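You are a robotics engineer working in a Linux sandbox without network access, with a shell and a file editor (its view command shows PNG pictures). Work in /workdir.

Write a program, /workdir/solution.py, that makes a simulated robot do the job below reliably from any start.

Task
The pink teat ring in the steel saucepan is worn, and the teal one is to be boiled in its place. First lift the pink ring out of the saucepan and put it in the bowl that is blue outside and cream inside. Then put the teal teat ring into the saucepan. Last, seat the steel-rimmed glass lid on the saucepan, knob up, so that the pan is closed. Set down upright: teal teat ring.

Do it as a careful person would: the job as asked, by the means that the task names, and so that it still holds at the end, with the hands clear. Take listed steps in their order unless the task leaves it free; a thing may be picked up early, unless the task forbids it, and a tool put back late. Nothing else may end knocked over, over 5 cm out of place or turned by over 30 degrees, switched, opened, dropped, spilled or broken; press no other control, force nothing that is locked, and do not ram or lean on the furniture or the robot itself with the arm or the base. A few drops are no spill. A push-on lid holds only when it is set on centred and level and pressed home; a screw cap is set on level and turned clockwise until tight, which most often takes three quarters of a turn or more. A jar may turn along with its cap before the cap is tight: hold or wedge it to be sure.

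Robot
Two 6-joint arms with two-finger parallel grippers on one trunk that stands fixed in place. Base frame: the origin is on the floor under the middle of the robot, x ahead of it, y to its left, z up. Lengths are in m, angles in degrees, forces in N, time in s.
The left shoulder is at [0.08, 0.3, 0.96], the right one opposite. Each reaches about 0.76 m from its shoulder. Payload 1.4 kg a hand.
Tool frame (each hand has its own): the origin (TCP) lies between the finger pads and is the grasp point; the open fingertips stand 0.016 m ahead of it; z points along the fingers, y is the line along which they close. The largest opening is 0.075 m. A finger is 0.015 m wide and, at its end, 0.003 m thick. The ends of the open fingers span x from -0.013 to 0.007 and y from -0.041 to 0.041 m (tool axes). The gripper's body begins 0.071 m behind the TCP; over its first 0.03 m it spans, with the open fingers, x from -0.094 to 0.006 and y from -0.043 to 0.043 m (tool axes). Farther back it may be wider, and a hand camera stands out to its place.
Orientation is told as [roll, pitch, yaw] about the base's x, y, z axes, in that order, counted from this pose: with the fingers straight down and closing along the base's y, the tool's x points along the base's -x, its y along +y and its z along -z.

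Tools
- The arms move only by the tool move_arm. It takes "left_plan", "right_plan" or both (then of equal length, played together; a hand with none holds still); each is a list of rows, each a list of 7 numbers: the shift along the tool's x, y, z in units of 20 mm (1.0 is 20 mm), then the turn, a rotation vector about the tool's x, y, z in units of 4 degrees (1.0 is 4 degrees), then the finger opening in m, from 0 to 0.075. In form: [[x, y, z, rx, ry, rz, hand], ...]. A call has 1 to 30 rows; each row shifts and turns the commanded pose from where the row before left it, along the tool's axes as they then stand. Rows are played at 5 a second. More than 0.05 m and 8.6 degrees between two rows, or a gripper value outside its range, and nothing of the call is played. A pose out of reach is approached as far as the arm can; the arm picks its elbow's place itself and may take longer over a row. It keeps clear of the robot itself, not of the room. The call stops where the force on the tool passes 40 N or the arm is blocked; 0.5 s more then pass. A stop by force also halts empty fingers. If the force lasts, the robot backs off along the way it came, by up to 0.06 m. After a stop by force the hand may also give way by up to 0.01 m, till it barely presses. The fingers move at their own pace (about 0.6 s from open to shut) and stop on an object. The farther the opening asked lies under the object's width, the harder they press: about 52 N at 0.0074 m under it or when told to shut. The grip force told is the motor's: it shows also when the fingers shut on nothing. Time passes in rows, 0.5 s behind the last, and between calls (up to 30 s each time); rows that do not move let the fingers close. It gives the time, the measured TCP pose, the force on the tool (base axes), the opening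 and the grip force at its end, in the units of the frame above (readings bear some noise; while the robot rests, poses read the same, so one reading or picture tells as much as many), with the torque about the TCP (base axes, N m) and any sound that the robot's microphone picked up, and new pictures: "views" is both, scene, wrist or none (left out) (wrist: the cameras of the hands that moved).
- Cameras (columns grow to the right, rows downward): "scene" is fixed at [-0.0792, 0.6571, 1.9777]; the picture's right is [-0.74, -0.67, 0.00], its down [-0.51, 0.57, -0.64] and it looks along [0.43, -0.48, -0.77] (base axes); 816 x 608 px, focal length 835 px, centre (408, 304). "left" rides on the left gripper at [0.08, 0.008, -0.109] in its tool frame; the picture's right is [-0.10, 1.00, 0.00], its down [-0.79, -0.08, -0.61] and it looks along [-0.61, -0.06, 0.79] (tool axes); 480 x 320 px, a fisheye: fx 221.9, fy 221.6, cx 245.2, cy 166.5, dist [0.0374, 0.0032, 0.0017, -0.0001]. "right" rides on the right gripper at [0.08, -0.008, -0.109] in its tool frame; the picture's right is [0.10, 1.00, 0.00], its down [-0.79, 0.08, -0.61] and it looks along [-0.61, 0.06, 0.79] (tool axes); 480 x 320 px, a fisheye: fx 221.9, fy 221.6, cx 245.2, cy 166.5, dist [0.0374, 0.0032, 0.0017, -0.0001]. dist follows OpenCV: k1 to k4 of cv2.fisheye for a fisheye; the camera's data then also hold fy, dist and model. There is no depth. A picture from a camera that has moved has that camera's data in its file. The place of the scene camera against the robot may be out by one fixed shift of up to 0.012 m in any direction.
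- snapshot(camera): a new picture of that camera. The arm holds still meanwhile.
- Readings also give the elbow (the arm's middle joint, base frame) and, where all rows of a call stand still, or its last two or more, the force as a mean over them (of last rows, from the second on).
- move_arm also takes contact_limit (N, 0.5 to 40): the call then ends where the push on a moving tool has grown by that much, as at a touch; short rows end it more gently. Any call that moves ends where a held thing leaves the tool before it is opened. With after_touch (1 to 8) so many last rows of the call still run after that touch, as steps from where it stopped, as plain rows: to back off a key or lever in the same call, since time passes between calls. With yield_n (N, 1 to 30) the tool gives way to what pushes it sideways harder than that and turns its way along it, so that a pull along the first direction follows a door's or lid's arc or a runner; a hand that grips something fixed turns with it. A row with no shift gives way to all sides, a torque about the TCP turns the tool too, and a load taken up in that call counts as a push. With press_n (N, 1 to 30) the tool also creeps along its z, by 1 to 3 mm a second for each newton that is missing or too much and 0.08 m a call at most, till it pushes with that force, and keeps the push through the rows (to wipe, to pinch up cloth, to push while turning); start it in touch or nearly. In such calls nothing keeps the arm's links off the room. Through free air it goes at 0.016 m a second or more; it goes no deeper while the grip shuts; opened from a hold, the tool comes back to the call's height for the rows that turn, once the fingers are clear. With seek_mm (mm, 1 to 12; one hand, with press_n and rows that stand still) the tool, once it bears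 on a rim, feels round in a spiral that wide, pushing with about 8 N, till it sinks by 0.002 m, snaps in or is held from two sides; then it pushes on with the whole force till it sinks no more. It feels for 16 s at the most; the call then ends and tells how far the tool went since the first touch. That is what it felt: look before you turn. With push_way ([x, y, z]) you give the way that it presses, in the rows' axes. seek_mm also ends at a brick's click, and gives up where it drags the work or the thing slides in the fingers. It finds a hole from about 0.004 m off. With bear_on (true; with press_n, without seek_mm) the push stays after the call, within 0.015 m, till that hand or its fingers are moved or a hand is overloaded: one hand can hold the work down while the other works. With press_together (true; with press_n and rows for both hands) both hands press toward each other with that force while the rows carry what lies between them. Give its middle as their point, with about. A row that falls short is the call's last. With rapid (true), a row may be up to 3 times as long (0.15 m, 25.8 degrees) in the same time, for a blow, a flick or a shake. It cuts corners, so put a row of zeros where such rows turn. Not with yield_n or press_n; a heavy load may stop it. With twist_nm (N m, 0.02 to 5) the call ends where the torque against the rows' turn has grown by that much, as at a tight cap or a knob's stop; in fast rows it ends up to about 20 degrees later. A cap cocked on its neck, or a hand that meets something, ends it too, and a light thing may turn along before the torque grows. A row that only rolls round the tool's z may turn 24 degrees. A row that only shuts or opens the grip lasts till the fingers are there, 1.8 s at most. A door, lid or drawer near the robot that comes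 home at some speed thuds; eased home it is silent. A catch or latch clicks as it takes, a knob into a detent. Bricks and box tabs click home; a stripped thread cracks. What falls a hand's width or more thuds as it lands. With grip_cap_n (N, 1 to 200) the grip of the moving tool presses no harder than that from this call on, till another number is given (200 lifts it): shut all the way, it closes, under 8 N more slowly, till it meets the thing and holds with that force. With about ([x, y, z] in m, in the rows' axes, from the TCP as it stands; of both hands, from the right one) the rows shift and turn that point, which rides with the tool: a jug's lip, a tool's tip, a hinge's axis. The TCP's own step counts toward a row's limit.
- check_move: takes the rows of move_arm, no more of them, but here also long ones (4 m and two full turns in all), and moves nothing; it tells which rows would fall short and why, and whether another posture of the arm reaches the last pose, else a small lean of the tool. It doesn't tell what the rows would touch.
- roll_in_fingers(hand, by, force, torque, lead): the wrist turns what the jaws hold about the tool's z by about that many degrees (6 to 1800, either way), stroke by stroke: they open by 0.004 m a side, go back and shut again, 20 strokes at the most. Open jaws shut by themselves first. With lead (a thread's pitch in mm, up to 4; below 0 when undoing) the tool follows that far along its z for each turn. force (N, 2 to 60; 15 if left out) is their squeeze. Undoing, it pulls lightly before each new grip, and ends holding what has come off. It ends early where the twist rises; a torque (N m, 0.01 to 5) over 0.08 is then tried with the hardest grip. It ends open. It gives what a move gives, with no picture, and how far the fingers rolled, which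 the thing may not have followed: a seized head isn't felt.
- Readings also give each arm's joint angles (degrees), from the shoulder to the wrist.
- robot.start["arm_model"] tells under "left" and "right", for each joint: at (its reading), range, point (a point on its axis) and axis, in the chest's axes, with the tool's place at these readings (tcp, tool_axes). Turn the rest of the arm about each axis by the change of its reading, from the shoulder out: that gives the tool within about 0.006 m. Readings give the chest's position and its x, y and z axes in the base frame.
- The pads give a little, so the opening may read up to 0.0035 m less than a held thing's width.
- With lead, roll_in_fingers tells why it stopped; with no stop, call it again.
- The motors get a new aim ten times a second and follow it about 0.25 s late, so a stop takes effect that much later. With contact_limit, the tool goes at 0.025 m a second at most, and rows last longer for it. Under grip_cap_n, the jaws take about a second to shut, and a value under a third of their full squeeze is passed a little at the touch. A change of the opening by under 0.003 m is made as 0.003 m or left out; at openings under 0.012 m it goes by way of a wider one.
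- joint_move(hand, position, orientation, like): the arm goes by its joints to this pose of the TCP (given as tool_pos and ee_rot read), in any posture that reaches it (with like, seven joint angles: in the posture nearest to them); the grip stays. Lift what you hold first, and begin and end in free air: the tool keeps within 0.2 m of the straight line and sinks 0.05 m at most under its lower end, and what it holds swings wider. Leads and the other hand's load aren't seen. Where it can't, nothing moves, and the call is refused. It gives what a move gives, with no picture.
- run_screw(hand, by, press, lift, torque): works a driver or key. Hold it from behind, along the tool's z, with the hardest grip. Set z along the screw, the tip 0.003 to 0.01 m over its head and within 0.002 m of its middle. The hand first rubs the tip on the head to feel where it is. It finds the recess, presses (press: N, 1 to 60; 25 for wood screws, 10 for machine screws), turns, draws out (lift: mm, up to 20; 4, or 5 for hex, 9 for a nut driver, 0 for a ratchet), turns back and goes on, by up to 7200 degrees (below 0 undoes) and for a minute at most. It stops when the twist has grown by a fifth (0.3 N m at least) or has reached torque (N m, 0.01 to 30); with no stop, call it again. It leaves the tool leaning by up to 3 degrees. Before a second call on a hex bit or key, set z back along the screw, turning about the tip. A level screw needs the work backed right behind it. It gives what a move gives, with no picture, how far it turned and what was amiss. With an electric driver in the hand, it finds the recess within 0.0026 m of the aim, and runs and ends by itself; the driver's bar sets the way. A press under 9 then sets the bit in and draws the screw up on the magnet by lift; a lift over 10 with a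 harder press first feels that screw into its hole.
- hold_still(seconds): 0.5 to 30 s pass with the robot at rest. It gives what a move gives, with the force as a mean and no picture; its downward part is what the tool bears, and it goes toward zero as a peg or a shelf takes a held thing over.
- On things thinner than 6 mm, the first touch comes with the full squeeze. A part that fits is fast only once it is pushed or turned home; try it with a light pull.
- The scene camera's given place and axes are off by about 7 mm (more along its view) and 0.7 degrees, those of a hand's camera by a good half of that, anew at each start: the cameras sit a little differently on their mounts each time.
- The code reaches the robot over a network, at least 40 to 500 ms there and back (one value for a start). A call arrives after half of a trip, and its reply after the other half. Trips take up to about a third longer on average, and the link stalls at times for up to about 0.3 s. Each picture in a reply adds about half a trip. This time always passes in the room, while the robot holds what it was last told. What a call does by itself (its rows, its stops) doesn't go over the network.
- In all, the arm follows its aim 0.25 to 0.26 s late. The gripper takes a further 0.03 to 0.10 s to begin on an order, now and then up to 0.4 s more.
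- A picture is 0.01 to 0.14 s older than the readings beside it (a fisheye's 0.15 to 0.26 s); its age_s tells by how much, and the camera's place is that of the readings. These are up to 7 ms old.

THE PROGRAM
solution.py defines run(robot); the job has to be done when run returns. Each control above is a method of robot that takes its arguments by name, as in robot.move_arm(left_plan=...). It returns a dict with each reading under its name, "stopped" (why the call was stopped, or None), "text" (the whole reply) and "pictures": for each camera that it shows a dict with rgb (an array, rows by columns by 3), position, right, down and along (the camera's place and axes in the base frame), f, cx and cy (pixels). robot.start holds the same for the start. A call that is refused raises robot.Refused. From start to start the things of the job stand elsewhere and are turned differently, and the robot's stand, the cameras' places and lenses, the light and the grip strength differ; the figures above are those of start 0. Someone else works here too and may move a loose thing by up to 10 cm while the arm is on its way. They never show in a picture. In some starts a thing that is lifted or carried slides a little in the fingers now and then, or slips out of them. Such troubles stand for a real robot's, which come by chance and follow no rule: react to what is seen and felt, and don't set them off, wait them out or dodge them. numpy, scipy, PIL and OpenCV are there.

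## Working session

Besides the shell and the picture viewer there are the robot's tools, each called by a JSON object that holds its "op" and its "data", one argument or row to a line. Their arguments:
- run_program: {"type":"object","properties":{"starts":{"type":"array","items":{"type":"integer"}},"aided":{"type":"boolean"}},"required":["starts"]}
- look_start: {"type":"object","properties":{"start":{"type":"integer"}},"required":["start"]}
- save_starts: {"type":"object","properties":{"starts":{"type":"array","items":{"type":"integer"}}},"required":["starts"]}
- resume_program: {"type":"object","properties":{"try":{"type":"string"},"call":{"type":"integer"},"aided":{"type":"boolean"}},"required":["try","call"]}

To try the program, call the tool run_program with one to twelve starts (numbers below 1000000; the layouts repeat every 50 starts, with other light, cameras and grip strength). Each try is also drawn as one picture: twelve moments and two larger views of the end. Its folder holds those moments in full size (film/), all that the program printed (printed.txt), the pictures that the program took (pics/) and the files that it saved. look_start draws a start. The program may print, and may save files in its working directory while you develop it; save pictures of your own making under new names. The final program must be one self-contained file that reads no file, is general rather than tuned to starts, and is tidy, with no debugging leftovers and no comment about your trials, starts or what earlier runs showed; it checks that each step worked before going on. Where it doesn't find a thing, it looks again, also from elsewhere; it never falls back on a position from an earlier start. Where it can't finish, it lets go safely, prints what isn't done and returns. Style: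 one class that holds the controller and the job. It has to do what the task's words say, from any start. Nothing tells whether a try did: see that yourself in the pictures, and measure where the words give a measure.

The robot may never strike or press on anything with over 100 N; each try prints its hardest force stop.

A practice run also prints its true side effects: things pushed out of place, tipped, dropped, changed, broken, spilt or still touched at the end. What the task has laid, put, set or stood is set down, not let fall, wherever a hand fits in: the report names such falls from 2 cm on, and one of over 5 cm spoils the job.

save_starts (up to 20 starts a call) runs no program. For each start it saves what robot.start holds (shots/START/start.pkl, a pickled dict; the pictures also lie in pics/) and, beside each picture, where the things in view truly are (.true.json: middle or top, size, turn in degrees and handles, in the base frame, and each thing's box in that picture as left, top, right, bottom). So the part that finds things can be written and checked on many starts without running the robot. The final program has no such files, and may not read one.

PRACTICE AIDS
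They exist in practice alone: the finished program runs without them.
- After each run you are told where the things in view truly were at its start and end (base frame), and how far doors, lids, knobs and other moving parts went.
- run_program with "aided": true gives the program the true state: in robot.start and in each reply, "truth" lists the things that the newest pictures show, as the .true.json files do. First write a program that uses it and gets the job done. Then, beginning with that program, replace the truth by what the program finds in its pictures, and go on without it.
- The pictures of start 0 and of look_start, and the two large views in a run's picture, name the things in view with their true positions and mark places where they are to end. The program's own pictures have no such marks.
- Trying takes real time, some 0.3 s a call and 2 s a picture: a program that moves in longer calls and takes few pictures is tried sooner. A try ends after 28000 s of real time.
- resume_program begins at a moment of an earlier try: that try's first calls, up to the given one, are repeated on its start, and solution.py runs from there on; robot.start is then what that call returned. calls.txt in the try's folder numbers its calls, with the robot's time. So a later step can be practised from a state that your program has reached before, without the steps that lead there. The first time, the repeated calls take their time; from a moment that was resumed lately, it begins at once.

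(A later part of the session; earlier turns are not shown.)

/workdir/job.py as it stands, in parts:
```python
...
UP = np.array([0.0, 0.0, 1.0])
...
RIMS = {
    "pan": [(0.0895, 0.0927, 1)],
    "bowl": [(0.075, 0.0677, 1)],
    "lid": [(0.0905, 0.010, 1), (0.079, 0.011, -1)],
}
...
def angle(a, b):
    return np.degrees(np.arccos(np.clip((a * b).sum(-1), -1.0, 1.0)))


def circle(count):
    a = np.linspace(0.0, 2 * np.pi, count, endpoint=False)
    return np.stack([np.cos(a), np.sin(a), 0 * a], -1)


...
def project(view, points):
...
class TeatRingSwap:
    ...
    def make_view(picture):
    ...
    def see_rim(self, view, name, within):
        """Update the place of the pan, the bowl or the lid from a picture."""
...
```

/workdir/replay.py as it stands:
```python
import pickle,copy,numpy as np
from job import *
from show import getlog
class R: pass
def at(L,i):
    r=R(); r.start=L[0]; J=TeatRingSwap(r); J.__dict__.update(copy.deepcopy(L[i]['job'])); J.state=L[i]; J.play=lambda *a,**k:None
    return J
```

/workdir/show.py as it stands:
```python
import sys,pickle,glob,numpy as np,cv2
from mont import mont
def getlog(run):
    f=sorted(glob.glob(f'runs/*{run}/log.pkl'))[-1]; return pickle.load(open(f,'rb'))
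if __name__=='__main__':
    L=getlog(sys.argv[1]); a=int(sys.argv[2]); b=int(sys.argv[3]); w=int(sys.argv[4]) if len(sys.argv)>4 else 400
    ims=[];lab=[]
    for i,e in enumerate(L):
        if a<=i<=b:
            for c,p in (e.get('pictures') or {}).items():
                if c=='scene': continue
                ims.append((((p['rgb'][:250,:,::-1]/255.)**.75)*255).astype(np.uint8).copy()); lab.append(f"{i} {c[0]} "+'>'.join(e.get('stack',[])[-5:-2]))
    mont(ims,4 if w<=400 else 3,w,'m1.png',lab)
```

View /workdir/m1.png

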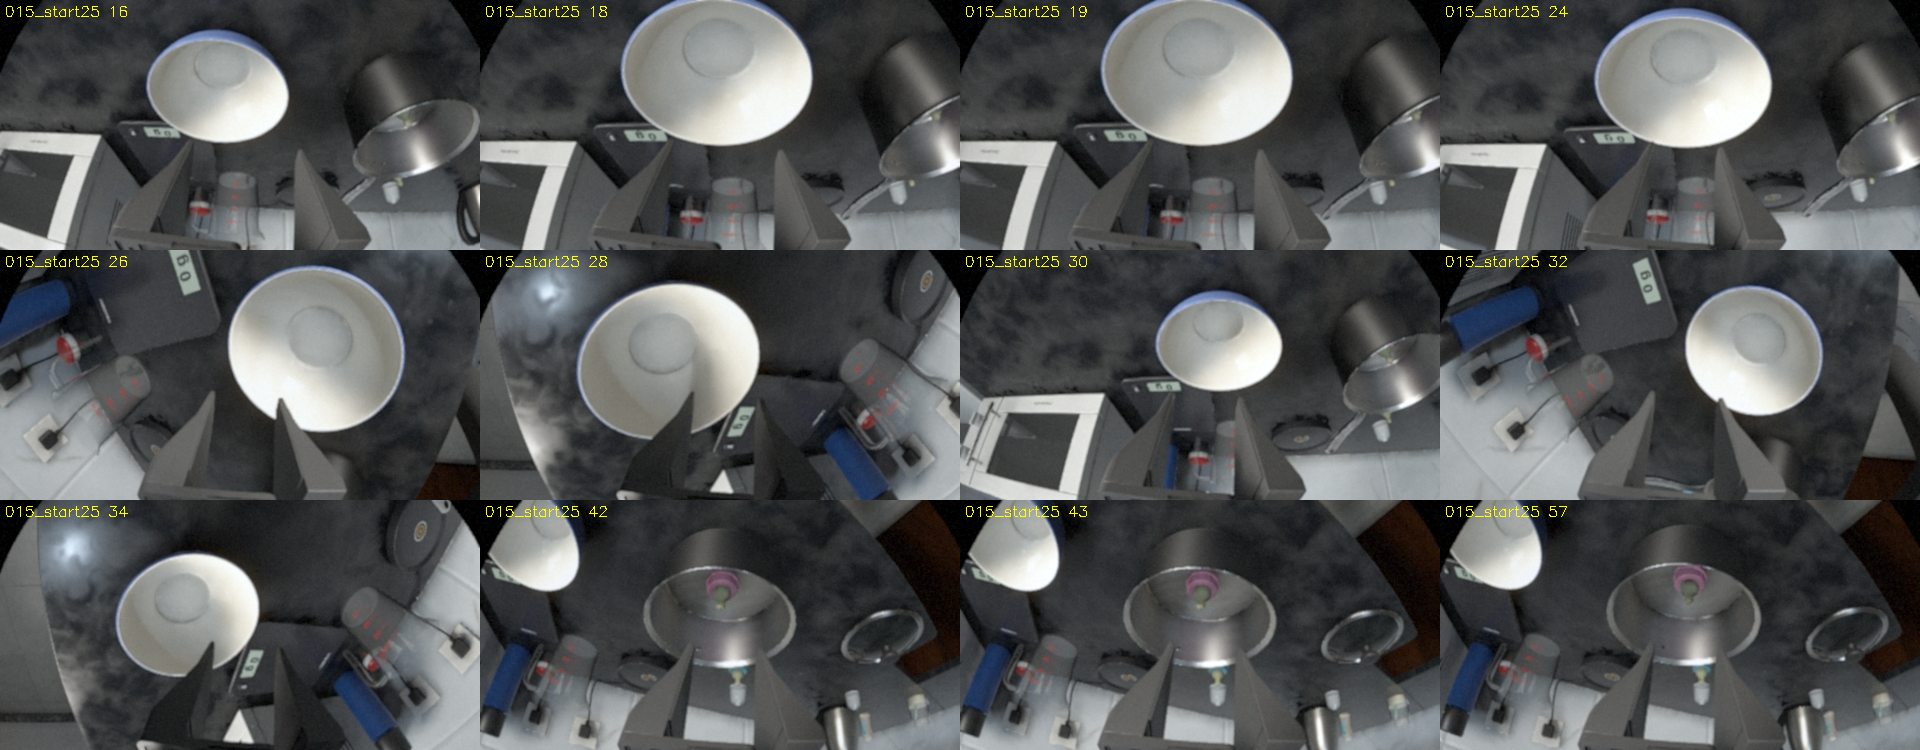

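```bash
cd /workdir && python - <<'E'
from replay import *
L=getlog('015_start25')
i=[k for k,e in enumerate(L) if e['call']=='snapshot'][0]
J=at(L,i); v=J.make_view(L[i]['pictures']['scene'])
im=((v['rgb'][:,:,::-1]/255.)**.8*255).astype(np.uint8).copy()
o=J.fit_rim
def f(view,name,g,a,**k):
    r=o(view,name,g,a); print('  ',name,np.round(g,3),np.round(r[0],3),'%.1f %.2f'%(angle(r[1],UP),r[2])); return r
J.fit_rim=f
for n in RIMS:
    J.see_rim(v,n,.55); print(n,J.place.get(n),J.dbg)
    for p in project(v,J.place[n]+circle(40)*RIMS[n][0][0]+UP*RIMS[n][0][1]): cv2.circle(im,(int(p[0]),int(p[1])),1,{'pan':(0,0,255),'bowl':(0,255,0),'lid':(255,0,0)}[n],-1)
cv2.imwrite('m1.png',im)
E
```

```text
   pan [0.442 0.281 0.831] [0.441 0.268 0.821] 5.9 0.44
   pan [ 0.494 -0.237  0.868] [ 0.484 -0.3    0.826] 7.2 0.53
   pan [ 0.481 -0.259  0.868] [ 0.469 -0.268  0.862] 7.2 0.53
   pan [ 0.486 -0.266  0.85 ] [ 0.473 -0.33   0.808] 5.2 0.47
   pan [ 0.352 -0.222  0.831] [ 0.376 -0.191  0.856] 7.1 0.25
   pan [ 0.368 -0.186  0.85 ] [ 0.379 -0.186  0.859] 7.3 0.24
pan [ 0.48394644 -0.30020578  0.82611938] 0.5333333333333333
   bowl [ 0.478 -0.324  0.85 ] [ 0.478 -0.327  0.847] 0.7 0.82
bowl [ 0.47767097 -0.3266141   0.84679979] 0.825
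   lid [0.404 0.252 0.85 ] [0.404 0.254 0.847] 0.1 0.72
   lid [0.417 0.264 0.87 ] [0.404 0.254 0.847] 0.1 0.72
   lid [0.391 0.242 0.828] [0.404 0.254 0.847] 0.1 0.71
   lid [ 0.43  -0.439  0.828] [ 0.42  -0.477  0.804] 1.3 0.60
   lid [ 0.442 -0.197  0.828] [ 0.428 -0.227  0.799] 6.5 0.39
   lid [ 0.452 -0.17   0.85 ] [ 0.457 -0.14   0.875] 2.5 0.36
lid [0.40398383 0.2539954  0.84687015] 0.7217391304347827
```

View /workdir/m1.png

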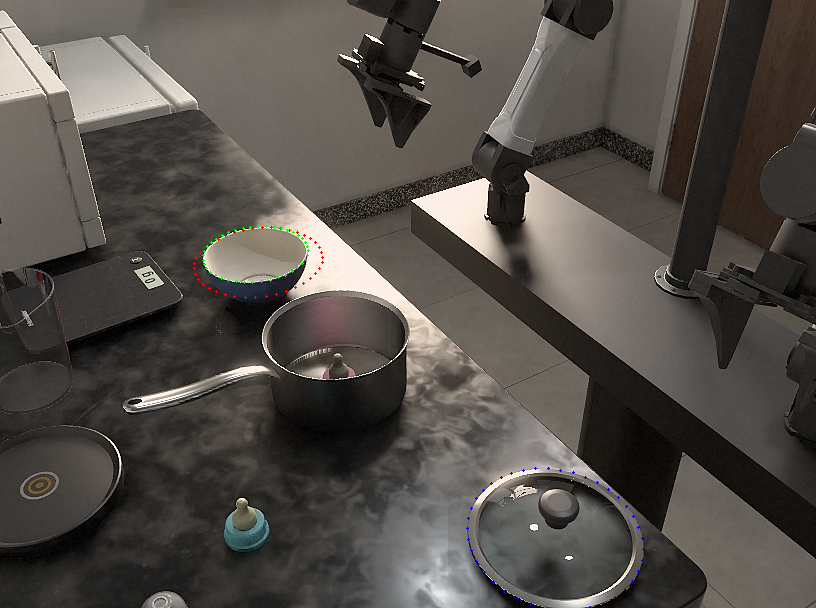

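```bash
cd /workdir && ls && cat job.py
```

```text
__pycache__
c_004_start0.png
c_005_start1.png
c_005_start15.png
c_005_start4.png
c_005_start49.png
cal1.pkl
cal1.py
cal2.pkl
cal2.py
dev.py
fing.pkl
fing.py
fing2.py
fit.py
geo.py
job.py
kin.py
lag.py
m1.png
mont.py
ov.py
pics
pics.py
prof.py
replay.py
rig.py
runs
shots
show.py
solution.py
start0
summ.py
t1.py
t_close.py
t_hue.py
t_mount.py
t_plan.py
t_ring.py
t_scene.py
tab.py
tab2.py
v1.py
v2.py
wrapper.py
"""Swap the pink teat ring in the saucepan for the teal one, then close the pan.

The arms' readings are only good to about a centimetre, so every grasp and every
set-down is steered by the camera of the hand that does it.
"""
import cv2
import numpy as np
from scipy.optimize import least_squares
from scipy.spatial.transform import Rotation

UP = np.array([0.0, 0.0, 1.0])
FINGERS_DOWN = np.diag([-1.0, 1.0, -1.0])
SIDE = {"left": 1.0, "right": -1.0}
OPEN = 0.075

# The arm: its upright first axis (for the left side), link lengths and the wrist in tool axes.
SHOULDER, SHOULDER_OFFSET = np.array([0.06, 0.3, 0.96]), 0.02
UPPER_ARM, FOREARM, WRIST_LINK, FOREARM_KINK = 0.264, 0.2523, 0.074, np.radians(13.8)
WRIST = np.array([-0.044, 0.0, -0.166])

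# A finger's outline as its camera sees it; y counts from the pad.
FINGER_EDGES = np.array([
    [[-0.051, 0.002, -0.0365], [-0.009, 0.0, 0.011]],
    [[0.006, 0.0024, 0.016], [0.006, 0.0075, -0.012]],
    [[0.006, 0.0075, -0.012], [0.006, 0.0249, -0.054]],
])
FINGER_CORNERS = np.array([
    [0.007, 0.0, 0.017], [-0.009, 0.0, 0.015], [0.007, 0.003, 0.017], [0.007, 0.027, -0.056],
    [0.007, 0.029, -0.072], [0.007, 0.0, -0.072], [-0.075, 0.0, -0.065],
])

WORKSPACE = np.array([0.55, 0.0, 0.85])  # the middle of the counter top within reach
# Round edges of each thing: radius, height over its foot, and +1 where the inside is brighter.
RIMS = {
    "pan": [(0.0895, 0.0927, 1)],
    "bowl": [(0.075, 0.0677, 1)],
    "lid": [(0.0905, 0.010, 1), (0.079, 0.011, -1)],
}
# A teat ring's convex parts as circles (radius, height): flange, collar, dome and tip of the teat.
RING_PARTS = [
    [(0.023, 0.0), (0.023, 0.005)],
    [(0.0205, 0.005), (0.0205, 0.0175), (0.019, 0.020)],
    [(0.0123, 0.020), (0.012, 0.028), (0.007, 0.036)],
    [(0.0055, 0.036), (0.006, 0.047), (0.002, 0.052)],
]
FLOORS = {"pan": 0.005, "bowl": 0.008}
LID_SEAT = 0.086  # of the seated lid's foot over the pan's
# What the hand has to keep clear of: hoops of inner radius, outer radius and height.
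HOOPS = {
    "pan": [(0.082, 0.090, 0.093)],
    "bowl": [(0.067, 0.075, 0.068), (0.05, 0.07, 0.035)],
    "lid": [(0.0, 0.091, 0.013), (0.0, 0.07, 0.023), (0.0, 0.045, 0.031), (0.0, 0.02, 0.058)],
    "pink": [(0.0, 0.023, 0.052)],
    "teal": [(0.0, 0.023, 0.052)],
}
# Where a thing is gripped (height over its foot), and the opening that goes round it.
GRIPS = {"pink": (0.045, 0.045), "teal": (0.045, 0.045), "lid": (0.048, OPEN)}
BITE = np.array([0.002, 0.0, 0.007])  # where that point is to lie in the tool frame
TRAVEL_HEIGHT = 0.185
# The way down to a thing, as heights and how far back the hand is there. It ends in a forward
# sweep, so that no joint turns round in its play on the last stretch.
DESCENT = ([0.0, 0.07, 0.14], [0.0, 0.05, 0.065])
# A collar's colour: its hue in degrees, and the mix of red, green and blue that shows it best.
COLOURS = {"pink": (338.0, [0.7, -1.0, 0.3]), "teal": (187.0, [-1.0, 0.7, 0.3])}


def unit(v):
    return v / (np.linalg.norm(v, axis=-1, keepdims=True) + 1e-12)


def turn(rotvec):
    return cv2.Rodrigues(np.array(rotvec, float))[0]


def swing(a, b):
    """The smallest rotation that takes direction a to direction b."""
    normal = np.cross(a, b)
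    if np.linalg.norm(normal) < 1e-6:
        normal = np.cross(a, [0.6, 0.8, 0.0])
    return turn(unit(normal) * np.radians(angle(a, b)))


def angle(a, b):
    return np.degrees(np.arccos(np.clip((a * b).sum(-1), -1.0, 1.0)))


def circle(count):
    a = np.linspace(0.0, 2 * np.pi, count, endpoint=False)
    return np.stack([np.cos(a), np.sin(a), 0 * a], -1)


def orientation(heading, tilt, roll=0.0):
    """Tool axes for fingers tilted forward from straight down, all in degrees."""
    angles = np.stack(np.broadcast_arrays(heading, -tilt, -roll), -1)
    return Rotation.from_euler("ZYZ", angles, degrees=True).as_matrix() @ FINGERS_DOWN


def project(view, points):
    local = (points - view["origin"]) @ view["axes"]
    if view["dist"] is None:
        scale = 1.0 / np.maximum(local[..., 2], 1e-3)
    else:
        radius = np.hypot(local[..., 0], local[..., 1]) + 1e-9
        theta = np.minimum(np.arctan2(radius, local[..., 2]), 1.6)
        scale = theta * np.polyval([*view["dist"][::-1], 1.0], theta ** 2) / radius
    return local[..., :2] * scale[..., None] * view["focal"] + view["centre"]


def ray(view, pixel):
    flat = (pixel - view["centre"]) / view["focal"]
    if view["dist"] is None:
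        return view["axes"] @ unit(np.r_[flat, 1.0])
    theta = bent = np.linalg.norm(flat)
    for _ in range(6):
        theta = bent / np.polyval([*view["dist"][::-1], 1.0], theta ** 2)
    return view["axes"] @ np.r_[unit(flat) * np.sin(theta), np.cos(theta)]


def sample(image, pixels, border=cv2.BORDER_REPLICATE):
    grid = pixels.astype(np.float32).reshape(len(pixels), -1, 2)
    return cv2.remap(image, grid, None, cv2.INTER_LINEAR, borderMode=border).reshape(pixels.shape[:-1])


def blur(image, sigma):
    return cv2.GaussianBlur(image.astype(np.float32), (0, 0), sigma)


def square(size):
    return np.ones((size, size), np.uint8)


class TeatRingSwap:
    """The controller of both arms, their cameras, and the job itself."""

    def __init__(self, robot):
        self.robot = robot
        self.state = robot.start
        self.grip = {hand: OPEN for hand in SIDE}
        self.lean = {hand: np.eye(3) for hand in SIDE}  # true tool axes in the read ones
        self.mount = {}  # each hand camera's place and axes in the tool frame
        for hand in SIDE:
            view = self.make_view(robot.start["pictures"][hand])
            position, axes = self.pose(hand)
            self.mount[hand] = (axes.T @ (view["origin"] - position), axes.T @ view["axes"])
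        self.place = {}  # the middle of each thing's foot, as last seen
        self.axis = {}  # and the direction of its top
        self.carriage = None  # the tool axes in which the held thing is carried
        self.held = None  # the name of the thing in hand, and its foot and axis in the tool frame

    # ------------------------------------------------------------------ motion

    def read_axes(self, hand):
        return Rotation.from_euler("xyz", self.state[hand + "_ee_rot"], degrees=True).as_matrix() @ FINGERS_DOWN

    def pose(self, hand):
        return np.array(self.state[hand + "_tool_pos"]), self.read_axes(hand) @ self.lean[hand]

    def play(self, hand, steps, **options):
        rows = [[*map(float, step), self.grip[hand]] for step in steps]
        self.state = self.robot.move_arm(**{hand + "_plan": rows}, **options)

    def move(self, hand, position, axes=None, pace=0.03):
        """Go in a straight line from the measured pose, easing in and out."""
        start, start_axes = self.pose(hand)
        axes = start_axes if axes is None else axes
        shift = position - start
        read = self.read_axes(hand)
        twist = Rotation.from_matrix(read.T @ axes @ self.lean[hand].T).as_rotvec()
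        count = max(np.linalg.norm(shift) / pace, np.degrees(np.linalg.norm(twist)) / 5.0)
        marks = (1 - np.cos(np.linspace(0.0, np.pi, int(count) + 2))) / 2
        steps = [np.r_[(read @ turn(twist * a)).T @ shift / 0.02, np.degrees(twist) / 4] * (b - a)
                 for a, b in zip(marks, marks[1:])]
        for first in range(0, len(steps), 30):
            self.play(hand, steps[first:first + 30])
            if self.state["stopped"]:
                return False
        return True

    def set_grip(self, hand, opening, **options):
        self.grip[hand] = opening
        self.play(hand, np.zeros((3, 6)), **options)

    @staticmethod
    def heading(hand, point):
        return np.degrees(np.arctan2(point[1] - SHOULDER[1] * SIDE[hand], point[0] - SHOULDER[0]))

    def spare_reach(self, hand, position, axes):
        """How much farther the arm could stretch at these poses; negative where it cannot take them."""
        axes = axes @ self.lean[hand].T
        wrist = position + axes @ WRIST - SHOULDER * [1.0, SIDE[hand], 1.0]
        outward = (axes[..., :2, 2] * unit(wrist[..., :2])).sum(-1)
        pitch = np.pi - np.arctan2(outward, -axes[..., 2, 2])
        out = np.linalg.norm(wrist[..., :2], axis=-1) - SHOULDER_OFFSET - WRIST_LINK * np.sin(pitch)
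        rise = wrist[..., 2] - WRIST_LINK * np.cos(pitch)
        span = np.hypot(out, rise)
        fold = np.clip((span ** 2 + FOREARM ** 2 - UPPER_ARM ** 2) / (2 * span * FOREARM), -1.0, 1.0)
        bend = pitch - np.arctan2(out, rise) - np.arccos(fold) - FOREARM_KINK
        return np.where(np.abs(bend) < np.radians(83), UPPER_ARM + FOREARM - span, -1.0)

    # ------------------------------------------------------------------ pictures

    @staticmethod
    def make_view(picture):
        grey = blur(picture["rgb"].mean(-1), 0.7)
        return {
            "rgb": picture["rgb"], "grey": grey, "tone": np.sqrt(grey + 5), "clear": np.ones_like(grey),
            "origin": np.array(picture["position"], float),
            "axes": np.column_stack([picture[key] for key in ("right", "down", "along")]),
            "focal": np.array([picture["f"], picture.get("fy", picture["f"])]),
            "centre": np.array([picture["cx"], picture["cy"]]) - 0.5,
            "dist": picture["dist"] if picture.get("model") == "fisheye" else None,
        }

    def look(self, hand):
        """A picture of a hand's camera, placed by the hand's pose, with the gripper masked out."""
        self.play(hand, np.zeros((1, 6)), views="wrist")
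        return self.hand_view(hand)

    def hand_view(self, hand):
        view = self.make_view(self.state["pictures"][hand])
        view["origin"], view["axes"] = self.mount[hand]
        clear = np.zeros(view["grey"].shape, np.uint8)
        cv2.circle(clear, tuple(view["centre"].astype(int).tolist()), int(1.09 * view["focal"][0]), 1, -1)
        corners = FINGER_CORNERS + [0.0, self.state[hand + "_finger_gap"] / 2, 0.0]
        body = np.linspace([0.007, -0.05, -0.062], [0.007, 0.05, -0.062], 5)
        for part in (corners, corners * [1, -1, 1], np.r_[body, body - [0.03, 0.0, 0.08]]):
            cv2.fillConvexPoly(clear, cv2.convexHull(project(view, part).astype(np.int32)), 0)
        view["clear"] = cv2.erode(clear, square(5), borderValue=0).astype(np.float32)
        position, axes = self.pose(hand)
        view["origin"], view["axes"] = position + axes @ view["origin"], axes @ view["axes"]
        return view

    def overview(self):
        return self.make_view(self.robot.snapshot(camera="scene")["pictures"]["scene"])

    @staticmethod
    def fit_edges(image, clear, outline, spread, windows):
        """Fit the parameters of outline(x) -> (pixels, normals toward the dark side) to an image.

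        Returns the parameters, and which points are in view and which lie on an edge.
        """
        x = np.zeros(len(spread))
        for window in windows:
            pixels, normals = outline(x)
            steps = np.arange(-window - 1, window + 1.01, 0.5)
            profile = sample(image, pixels[:, None] + steps[:, None] * normals[:, None])
            drop, steps = profile[:, :-2] - profile[:, 2:], steps[1:-1]
            left, middle, right = drop[:, :-2], drop[:, 1:-1], drop[:, 2:]
            peaks = middle * ((middle >= left) & (middle > right)) * np.exp(-0.5 * (steps[1:-1] / window) ** 2)
            best = np.arange(len(pixels)), peaks.argmax(1)
            a, b, c = left[best], middle[best], right[best]
            offset = steps[1:-1][best[1]] + 0.25 * (a - c) / np.minimum(a - 2 * b + c, -1e-6)
            found = pixels + offset[:, None] * normals
            seen = sample(clear, pixels, cv2.BORDER_CONSTANT) > 0.9
            good = seen & (peaks[best] > 0.15)

            def misfit(x):
                return np.r_[((outline(x)[0] - found) * normals).sum(1) * good, 0.3 * x / spread]

            x = least_squares(misfit, x, loss="cauchy", f_scale=0.6, x_scale=spread, max_nfev=12).x
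        return x, seen, good & (np.abs(misfit(x)[:len(good)]) < 0.8)

    def fit_mount(self, hand):
        """Correct the camera's place on the hand from the dark fingers against a bright wall."""
        view = self.look(hand)
        tone = view["tone"]
        origin, axes = self.mount[hand]
        edges = FINGER_EDGES + [0.0, self.state[hand + "_finger_gap"] / 2, 0.0]
        edges = np.r_[edges, edges[:, ::-1] * [1, -1, 1]]
        along = np.linspace(0.1, 0.9, 10)[:, None, None]
        points = (edges[:, 0] * (1 - along) + edges[:, 1] * along).reshape(-1, 3)
        ahead = points + 0.01 * np.tile(edges[:, 1] - edges[:, 0], (len(along), 1))

        def outline(x):
            moved = dict(view, origin=origin + x[:3], axes=turn(x[3:]) @ axes)
            pixels = project(moved, points)
            return pixels, unit(project(moved, ahead) - pixels) @ [[0.0, 1.0], [-1.0, 0.0]]

        def contrast(shift):
            pixels, normals = outline(np.r_[shift, 0.0, 0.0, 0.0])
            return np.tanh(sample(tone, pixels - 3 * normals) - sample(tone, pixels + 3 * normals)).sum()

        shifts = np.mgrid[-5:6, -5:6, -2:3].reshape(3, -1).T * [0.0025, 0.0025, 0.005] @ axes.T
        origin = origin + max(shifts, key=contrast)
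        x, _, on_edge = self.fit_edges(view["grey"] / 25, np.ones_like(tone), outline,
                                       np.repeat([0.004, 0.006], 3), (6, 4, 2))
        if on_edge.mean() > 0.75:
            self.mount[hand] = (origin + x[:3], turn(x[3:]) @ axes)
        return on_edge.mean() > 0.75

    def fit_rim(self, view, name, foot, axis, windows=(6, 4, 2, 2)):
        """Refine the pose of a round thing from a near guess: foot, axis and a score of 0 to 1."""
        frame = swing(UP, axis)
        height = RIMS[name][0][1]
        middle = foot + axis * height
        points = np.array([circle(120) * r + UP * (z - height) for r, z, _ in RIMS[name]])
        signs = np.array([sign for _, _, sign in RIMS[name]])[:, None, None]

        def outline(x):
            pixels = project(view, middle + x[:3] + points @ (frame @ turn([x[3], x[4], 0.0])).T)
            normals = unit(np.roll(pixels, -1, 1) - np.roll(pixels, 1, 1)) @ [[0.0, 1.0], [-1.0, 0.0]]
            return pixels.reshape(-1, 2), (normals * signs).reshape(-1, 2)

        spread = np.array([0.02, 0.02, 0.02, 0.08, 0.08])
        x, seen, on_edge = self.fit_edges(view["tone"], view["clear"], outline, spread, windows)
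        axis = frame @ turn([x[3], x[4], 0.0]) @ UP
        score = on_edge.sum() / max(seen.sum(), 0.45 * len(seen))
        return middle + x[:3] - axis * height, axis, score
< truncated lines 355-532 >
...k(hand)
        if self.held:
            self.see_held(hand, view)
        rim = name if name in RIMS else self.vessel_of(self.place[name])
        if rim:
            before = self.place[rim]
            if self.see_rim(view, rim, within):
                if rim != "lid" or not self.vessel_of(self.place[rim]):
                    self.level(hand, view, rim)
                if rim == name:
                    return True
                self.place[name] = self.place[name] + self.place[rim] - before
        return name in COLOURS and self.see_ring(view, name, within)

    def survey(self):
        """Find everything in the fixed camera's picture."""
        view = self.overview()
        for name in RIMS:
            self.see_rim(view, name, 0.55)
        for name in COLOURS:
            self.see_ring(view, name, 0.55)

    def go_and_face(self, hand, point, ground, roll=0.0):
        """Move so that the hand's camera has a point in the clear part of its picture.

        A rolled hand looks more steeply into a vessel. A hand that holds something keeps its tilt.
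        """
        choices = orientation(self.heading(hand, point), np.arange(24.0, 70.0, 2.0), roll)
        for axes in [self.carriage] if self.held else choices:
            camera = axes @ self.mount[hand][0]
            sight = axes @ [-0.34, -0.6 * axes[2, 1], 1.0]
            sight[2] = min(sight[2], -0.4)
            position = point - camera + sight * (ground + TRAVEL_HEIGHT + camera[2] - point[2]) / sight[2]
            if self.spare_reach(hand, position, axes) > 0.012:
                break
        if np.linalg.norm(position - self.pose(hand)[0]) > 0.03 or np.abs(axes - self.pose(hand)[1]).max() > 0.2:
            self.move(hand, position, axes)

    def confirm(self, hand, name):
        """Look at a thing where it was last seen, from several sides if need be, until two looks agree."""
        rolls = [0.0, 75.0 * SIDE[hand], -75.0 * SIDE[hand]]
        for _ in range(8):
            before = self.place[name]
            rim = name if name in RIMS else self.vessel_of(before)
            point = self.place[rim] + UP * RIMS[rim][0][1] if rim else before + UP * 0.03
            self.go_and_face(hand, point, self.ground(name), rolls[0])
            seen = self.see(hand, name)
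            print("locate", name, rolls[0], seen, "s%.2f" % self.dbg, np.round((self.place[name] - before) * 1000, 1))
            if seen and np.linalg.norm(self.place[name] - before) < 0.003:
                return True
            rolls = rolls if seen else rolls[1:]
            if not rolls:
                break
        return False

    def spot(self, view, name):
        """Search a whole picture for a thing."""
        self.place.pop(name, None)
        return (self.see_rim if name in RIMS else self.see_ring)(view, name, 0.55)

    def locate(self, hand, name):
        """Find a thing: where it was, in the fixed camera's picture, in the vessels, or on the counter."""
        if name in self.place and self.confirm(hand, name):
            return
        if not self.held:
            self.rest(hand)
        if self.spot(self.overview(), name) and self.confirm(hand, name):
            return
        for vessel in FLOORS if name in COLOURS else ():
            if vessel in self.place and self.place[vessel][1] * SIDE[hand] > -0.15:
                self.place[name] = self.place[vessel] + UP * FLOORS[vessel]
                if self.confirm(hand, name):
                    return
        for x, y in ((0.5, 0.3), (0.7, 0.3), (0.65, 0.05), (0.5, 0.0), (0.45, 0.5)):
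            self.go_and_face(hand, np.array([x, y * SIDE[hand], WORKSPACE[2]]), WORKSPACE[2])
            if self.spot(self.look(hand), name) and self.confirm(hand, name):
                return
        raise RuntimeError(f"the {name} was not found")

    # ------------------------------------------------------------------ choosing a pose

    def clearance(self, hand, positions, axes, opening, ground, skip):
        """The least distance between the hand and the things around it along each path."""
        finger = np.array([[0.003, 0.0, -0.010, 0.006], [0.0, 0.008, -0.033, 0.009], [-0.002, 0.018, -0.058, 0.012]])
        finger = finger + [0.0, opening / 2, 0.0, 0.0]
        body = np.array([[-0.008, 0.033, -0.085, 0.016], [-0.08, 0.033, -0.085, 0.016]])
        side = 0.008 * SIDE[hand]
        camera = np.linspace([0.087, side, -0.118, 0.015], [0.01, side, -0.122, 0.012], 5)
        wrist = [[-0.044, 0.0, -0.13, 0.04], [-0.044, 0.0, -0.18, 0.04], [-0.044, 0.0, -0.24, 0.04]]
        balls = np.r_[finger, body, np.r_[finger, body] * [1, -1, 1, 1], camera, wrist]
        points = positions[:, :, None] + (balls[:, :3] @ axes.transpose(0, 2, 1))[:, None]
        height = points[..., 2] - ground
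        distance = height
        for name in self.place.keys() - {skip}:
            radius = np.linalg.norm(points[..., :2] - self.place[name][:2], axis=-1)
            for inner, outer, top in HOOPS[name]:
                across = np.maximum(radius - outer, inner - radius if inner else -1.0)
                over = height - top
                outside = np.hypot(np.maximum(across, 0), np.maximum(over, 0))
                distance = np.minimum(distance, outside + np.minimum(np.maximum(across, over), 0))
        return (distance - balls[:, 3]).min((1, 2))

    @staticmethod
    def above(hand, position, height, sweep=True):
        """The point at a height on the way down to a position."""
        outward = unit((position - SHOULDER * [1.0, SIDE[hand], 1.0]) * [1.0, 1.0, 0.0])
        return position + UP * height - sweep * outward * np.interp(height, *DESCENT)

    def gate(self, hand, position, ground, sweep=True):
        return self.above(hand, position, np.maximum(ground + TRAVEL_HEIGHT - position[..., 2:], 0.0), sweep)

    def hardship(self, hand, name, positions, axes, ground, sweep=True):
        """A cost for coming down to each pose with or for a thing: it grows as reach or room runs out."""
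        heights = (ground + TRAVEL_HEIGHT - positions[:, None, 2:]) * np.array([0.0, 0.12, 0.3, 0.52, 1.0])[:, None]
        path = self.above(hand, positions[:, None], heights, sweep)
        reach = self.spare_reach(hand, path, axes[:, None]).min(1)
        room = self.clearance(hand, path, axes, GRIPS[name][1], ground, name)
        cost = (np.maximum(0.016 - reach, 0) / 0.0025) ** 2 + (np.maximum(0.018 - room, 0) / 0.002) ** 2
        self.dbg = reach, room
        return cost + 1000 * (reach < 0.001) + 1000 * (room < 0.001)

    def grip_point(self, name):
        return self.place[name] + self.axis[name] * GRIPS[name][0]

    def plan_grasp(self, hand, name, vessel):
        """The tool axes for taking a thing so that it can also be set down in or on a vessel."""
        veer, tilt, roll = np.mgrid[-20:21:10, 10:81:2, -45:46:5].reshape(3, -1).astype(float)
        cost = tilt / 10 + np.abs(veer) / 8 + (roll / 8) ** 2
        goal = self.place[vessel] + UP * (self.rest_height(name, vessel) + GRIPS[name][0])
        axes = orientation(self.heading(hand, goal) + veer, tilt, roll)
        later = self.hardship(hand, name, goal - axes @ BITE, axes, self.ground(vessel), name != "lid")
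        cost += later if name == "lid" else np.minimum(later, 6.0)
        axes = orientation(self.heading(hand, self.place[name]) + veer, tilt, roll)
        cost += self.hardship(hand, name, self.grip_point(name) - axes @ BITE, axes, self.ground(name))
        best = cost.argmin()
        print(name, "plan", veer[best], tilt[best], roll[best], "cost %.1f reach %.4f room %.4f" % (cost[best], self.dbg[0][best], self.dbg[1][best]))
        return axes[best]

    def plan_release(self, hand, vessel):
        """The tool axes that stand the held thing as upright in or on a vessel as reach and room allow."""
        name, foot, axis = self.held
        veer, tilt, roll = np.mgrid[-20:21:10, 10:81:2, -70:71:5].reshape(3, -1).astype(float)
        axes = orientation(self.heading(hand, self.place[vessel]) + veer, tilt, roll)
        positions = self.place[vessel] + UP * self.rest_height(name, vessel) - axes @ foot
        cost = self.hardship(hand, name, positions, axes, self.ground(vessel), name != "lid")
        cost += (angle(axes @ axis, UP) / (2 if name == "lid" else 8)) ** 2 + np.abs(veer) / 8
        best = axes[cost.argmin()]
        i = cost.argmin(); print(name, "release", veer[i], tilt[i], roll[i], "cost %.1f reach %.4f room %.4f" % (cost[i], self.dbg[0][i], self.dbg[1][i]), "off %.1f" % angle(best @ axis, UP))
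        return best

    def ground(self, name):
        """The height of the counter under a thing."""
        vessel = None if name in FLOORS else self.vessel_of(self.place[name])
        return self.place[name][2] - (self.rest_height(name, vessel) if vessel else 0.0)

    @staticmethod
    def rest_height(name, vessel):
        return LID_SEAT if name == "lid" else FLOORS[vessel]

    # ------------------------------------------------------------------ the steps

    def rest(self, hand):
        self.move(hand, np.array([0.26, 0.33 * SIDE[hand], 1.05]), orientation(8 * SIDE[hand], 25.0), pace=0.03)

    def prepare(self):
        """Raise the hands, find the things and calibrate the hand cameras."""
        for hand in SIDE:
            self.move(hand, self.pose(hand)[0] + UP * 0.15, orientation(0.0, 24.0))
            self.rest(hand)
        self.survey()
        for hand in SIDE:
            for tilt in (58.0, 70.0, 80.0):
                self.move(hand, np.array([0.40, 0.25 * SIDE[hand], 1.15]), orientation(-8 * SIDE[hand], tilt))
                if self.fit_mount(hand):
                    break
            self.rest(hand)

    def approach(self, hand, name, axes):
        """Bring the open fingers round a thing, looking on the way; False if that went amiss."""
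        sightings = 0
        for height in (0.07, 0.042, 0.018):
            before = self.place[name]
            target = self.above(hand, self.grip_point(name) - axes @ BITE, height)
            if not self.move(hand, target, axes if height > 0.05 else None, pace=0.015):
                return False
            seen = self.see(hand, name)
            sightings += seen
            position, axes = self.pose(hand)
            print(name, height, seen, "s%.2f" % self.dbg, np.round((self.place[name] - before) * 1000, 1), "err", np.round((position - target) * 1000, 1))
            if np.linalg.norm(self.place[name] - before) > 0.02:
                return False
            if not (seen or self.vessel_of(before) or height > 0.05 or sightings > 1):
                return False
        for _ in range(2):
            if not self.move(hand, self.grip_point(name) - axes @ BITE, pace=0.015):
                return False
            position, axes = self.pose(hand)
            error = axes.T @ (self.grip_point(name) - position) - BITE
            print("NOTE", name, "final", np.round(error * 1000, 1))
            if (np.abs(error - [-0.002, 0.0, -0.003]) < [0.007, 0.005, 0.008]).all():
                return True
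        return False

    def lift(self, hand, ground):
        position = self.pose(hand)[0]
        self.move(hand, self.gate(hand, position, ground), pace=0.015)

    def pick(self, hand, name, vessel):
        axes = self.plan_grasp(hand, name, vessel)
        ground = self.ground(name)
        self.move(hand, self.gate(hand, self.grip_point(name) - axes @ BITE, ground), axes)
        if self.approach(hand, name, axes):
            self.set_grip(hand, 0.0, grip_cap_n=40 if name == "lid" else 15)
            position, axes = self.pose(hand)
            self.held = name, axes.T @ (self.place[name] - position), axes.T @ self.axis[name]
        self.lift(hand, ground)
        if self.held:
            self.see_held(hand, self.look(hand))
        return self.held is not None

    def lower(self, hand, vessel):
        """Carry the held thing down until it rests in or on a vessel; False if that went amiss."""
        name = self.held[0]
        axes = self.plan_release(hand, vessel)
        for height in (0.046, 0.046, 0.028, 0.012, -0.003, -0.003) if name == "lid" else (0.13, 0.07, 0.042, 0.018, -0.002, -0.002):
            _, foot, axis = self.held
            if height < 0.02:
                axes = self.pose(hand)[1]
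            elif angle(axes @ axis, UP) < 6:
                axes = swing(axes @ axis, UP) @ axes
            before = self.place[vessel]
            dip = 0.023 * np.linalg.norm((axes @ axis)[:2])
            end = before + UP * (self.rest_height(name, vessel) + dip) - axes @ foot
            target = self.above(hand, end, height, name != "lid")
            if not self.move(hand, target, axes, pace=0.02 if height > 0.03 else 0.01):
                return False
            seen = height > 0.03 and self.see(hand, vessel)
            print("put", height, seen, "s%.2f" % (self.dbg if seen else 0), np.round((self.place[vessel] - before) * 1000, 1), "err", np.round((self.pose(hand)[0] - target) * 1000, 1))
            if not self.held or np.linalg.norm(self.place[vessel] - before) > 0.015:
                return False
            if height < 0 and self.pose(hand)[0][2] < end[2] + 0.001:
                break
        return True

    def put(self, hand, vessel):
        name = self.held[0]
        for _ in range(4):
            self.carriage = self.plan_release(hand, vessel)
            self.locate(hand, vessel)
            if self.held and self.lower(hand, vessel):
                break
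            self.lift(hand, self.place[vessel][2])
            if not self.held:
                return
        self.held = None
        self.set_grip(hand, GRIPS[name][1])
        self.lift(hand, self.place[vessel][2])
        self.place[name] = self.place[vessel] + UP * self.rest_height(name, vessel)

    def is_placed(self, name, vessel):
        offset = self.place[name] - self.place[vessel] - UP * self.rest_height(name, vessel)
        print("check", name, np.round(offset * 1000, 1), "%.1f" % angle(self.axis[name], UP))
        if name == "lid":
            return np.linalg.norm(offset) < 0.01 and angle(self.axis[name], UP) < 3
        return self.vessel_of(self.place[name]) == vessel

    def transfer(self, hand, name, vessel):
        for attempts_left in range(6, -1, -1):
            self.set_grip(hand, GRIPS[name][1])
            self.locate(hand, name)
            if self.is_placed(name, vessel):
                return
            if attempts_left and self.pick(hand, name, vessel):
                self.put(hand, vessel)
        raise RuntimeError("failed")

    def run(self):
        self.prepare()
        self.locate("right", "bowl")
        self.locate("right", "pan")
        self.transfer("right", "pink", "bowl")
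        self.rest("right")
        self.locate("left", "pan")
        self.locate("left", "lid")
        self.transfer("left", "teal", "pan")
        self.transfer("left", "lid", "pan")
        self.rest("left")
```

```bash
cd /workdir && for f in dev.py show.py replay.py pics.py summ.py t_scene.py solution.py; do echo "=== $f"; cat $f; done; ls runs
```

```text
=== dev.py
import pickle,sys,traceback,numpy as np
class Spy:
    """wraps the robot and logs every call"""
    def __init__(s,robot): s.r=robot; s.start=robot.start; s.Refused=robot.Refused; s.log=[dict(robot.start,call='start')]; s.job=None
    def __getattr__(s,n):
        f=getattr(s.r,n)
        def g(**k):
            r=f(**k); j=s.job
            fr=[x.name for x in traceback.extract_stack() if x.filename.endswith('job.py')]
            e=dict(r,call=n,args=k,stack=fr)
            if j is not None: e['job']=pickle.loads(pickle.dumps({a:b for a,b in j.__dict__.items() if a not in('robot','state','dbg')}))
            s.log.append(e)
            if r.get('stopped'): print('STOPPED',len(s.log)-1,r['stopped'])
            return r
        return g
    def save(s): pickle.dump(s.log,open('log.pkl','wb'))
=== show.py
import sys,pickle,glob,numpy as np,cv2
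from mont import mont
def getlog(run):
    f=sorted(glob.glob(f'runs/*{run}/log.pkl'))[-1]; return pickle.load(open(f,'rb'))
if __name__=='__main__':
    L=getlog(sys.argv[1]); a=int(sys.argv[2]); b=int(sys.argv[3]); w=int(sys.argv[4]) if len(sys.argv)>4 else 400
    ims=[];lab=[]
    for i,e in enumerate(L):
        if a<=i<=b:
            for c,p in (e.get('pictures') or {}).items():
                if c=='scene': continue
                ims.append((((p['rgb'][:250,:,::-1]/255.)**.75)*255).astype(np.uint8).copy()); lab.append(f"{i} {c[0]} "+'>'.join(e.get('stack',[])[-5:-2]))
    mont(ims,4 if w<=400 else 3,w,'m1.png',lab)
=== replay.py
import pickle,copy,numpy as np
from job import *
from show import getlog
class R: pass
def at(L,i):
    r=R(); r.start=L[0]; J=TeatRingSwap(r); J.__dict__.update(copy.deepcopy(L[i]['job'])); J.state=L[i]; J.play=lambda *a,**k:None
    return J
=== pics.py
import sys
from show import *
def grab(run,cond,n,skip=0):
    L=getlog(run); out=[]
    for i,e in enumerate(L):
        for c,p in (e.get('pictures') or {}).items():
            if c!='scene' and i>0 and cond(e,c): out.append(((((p['rgb'][:250,:,::-1]/255.)**.75)*255).astype(np.uint8).copy(),f'{run} {i}'))
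    return out[skip:skip+n]
def out(items,cols=4,w=480): mont([a for a,b in items],cols,w,'m1.png',[b for a,b in items])
=== summ.py
import glob,sys,os,re,pickle,numpy as np
n=sys.argv[1] if len(sys.argv)>1 and sys.argv[1]!='-' else sorted(os.listdir('runs'))[-1][:3]
pat=sys.argv[2] if len(sys.argv)>2 else r' plan |check (pink|teal|lid) \[ *-?\d+\.\d* +-?\d+\.\d* |STOP|Error|Refused|not seen|locate \w+ \S+ False|(pink|teal|lid) 0.0 \w+ s\S+ \[.*\] err|NOTE'
for d in sorted(glob.glob(f'runs/{n}_*'),key=lambda x:int(x.split('start')[1])):
    t=open(d+'/out.txt').read().split('\n'); print('==',d[5:])
    k=0
    for l in t:
        if re.search(pat,l) and not re.search(r'check .*\d{3}\.',l):
            k+=1
            if k<40: print('  ',l[:150])
=== t_scene.py
import pickle,glob,sys,time,numpy as np,cv2
from job import *
import geo
class R: pass
def mk(start):
    r=R(); r.start=start; return TeatRingSwap(r)
def tpos(T): return {'pan':T['pink']['centre'],'lid':T['saucepan lid']['centre'],'bowl':T['cereal bowl']['centre']}
if __name__=='__main__':
  J=mk(geo.load(0)); cases=[]
  for f in sorted(glob.glob('runs/006_*/log.pkl')):
    L=pickle.load(open(f,'rb')); s=int(f.split('start')[1].split('/')[0])
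    for e in L:
        if e['tag']=='park': cases.append((s,e['pictures']['scene'],geo.truth(s%50)))
  if len(sys.argv)>1: cases=[(s,geo.load(s)['pictures']['scene'],geo.truth(s)) for s in range(50)]
  for s,p,T in cases:
    v=J.make_view(p); out=''; t=time.time()
    for n in RIMS:
        r=J.find_rim(v,n,np.array([.55,0,.85]),.55)
        tp=tpos(T)[n]
        out+=f' {n} '+('   --------------------  ' if r is None else '%4.0f %4.0f %4.0f a%.1f s%.2f'%(*(r[0]-[*tp[:2],.85])*1000,angle(r[1],UP),J.dbg))
    print(s,out,round(time.time()-t,1))
=== solution.py
import sys; sys.path.insert(0,'/workdir')
import importlib,job,dev; importlib.reload(job); importlib.reload(dev)
from job import *
import contextlib,traceback
def run(robot):
    r=dev.Spy(robot); J=r.job=TeatRingSwap(r)
    with open('out.txt','w') as f, contextlib.redirect_stdout(f):
        try: J.run()
        except Exception: print(traceback.format_exc())
        finally: r.save()
004_start0
005_start1
005_start15
005_start4
005_start49
006_start100
006_start101
006_start102
006_start103
006_start104
006_start106
006_start107
006_start110
006_start111
006_start114
006_start117
006_start134
007_start49
008_start4
008_start49
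009_start49
010_start0
010_start1
010_start15
010_start37
010_start40
010_start44
011_start0
012_start0
013_start0
013_start15
013_start17
013_start24
013_start37
013_start40
014_start0
014_start15
014_start24
014_start37
015_start0
015_start15
015_start17
015_start19
015_start25
015_start40
```

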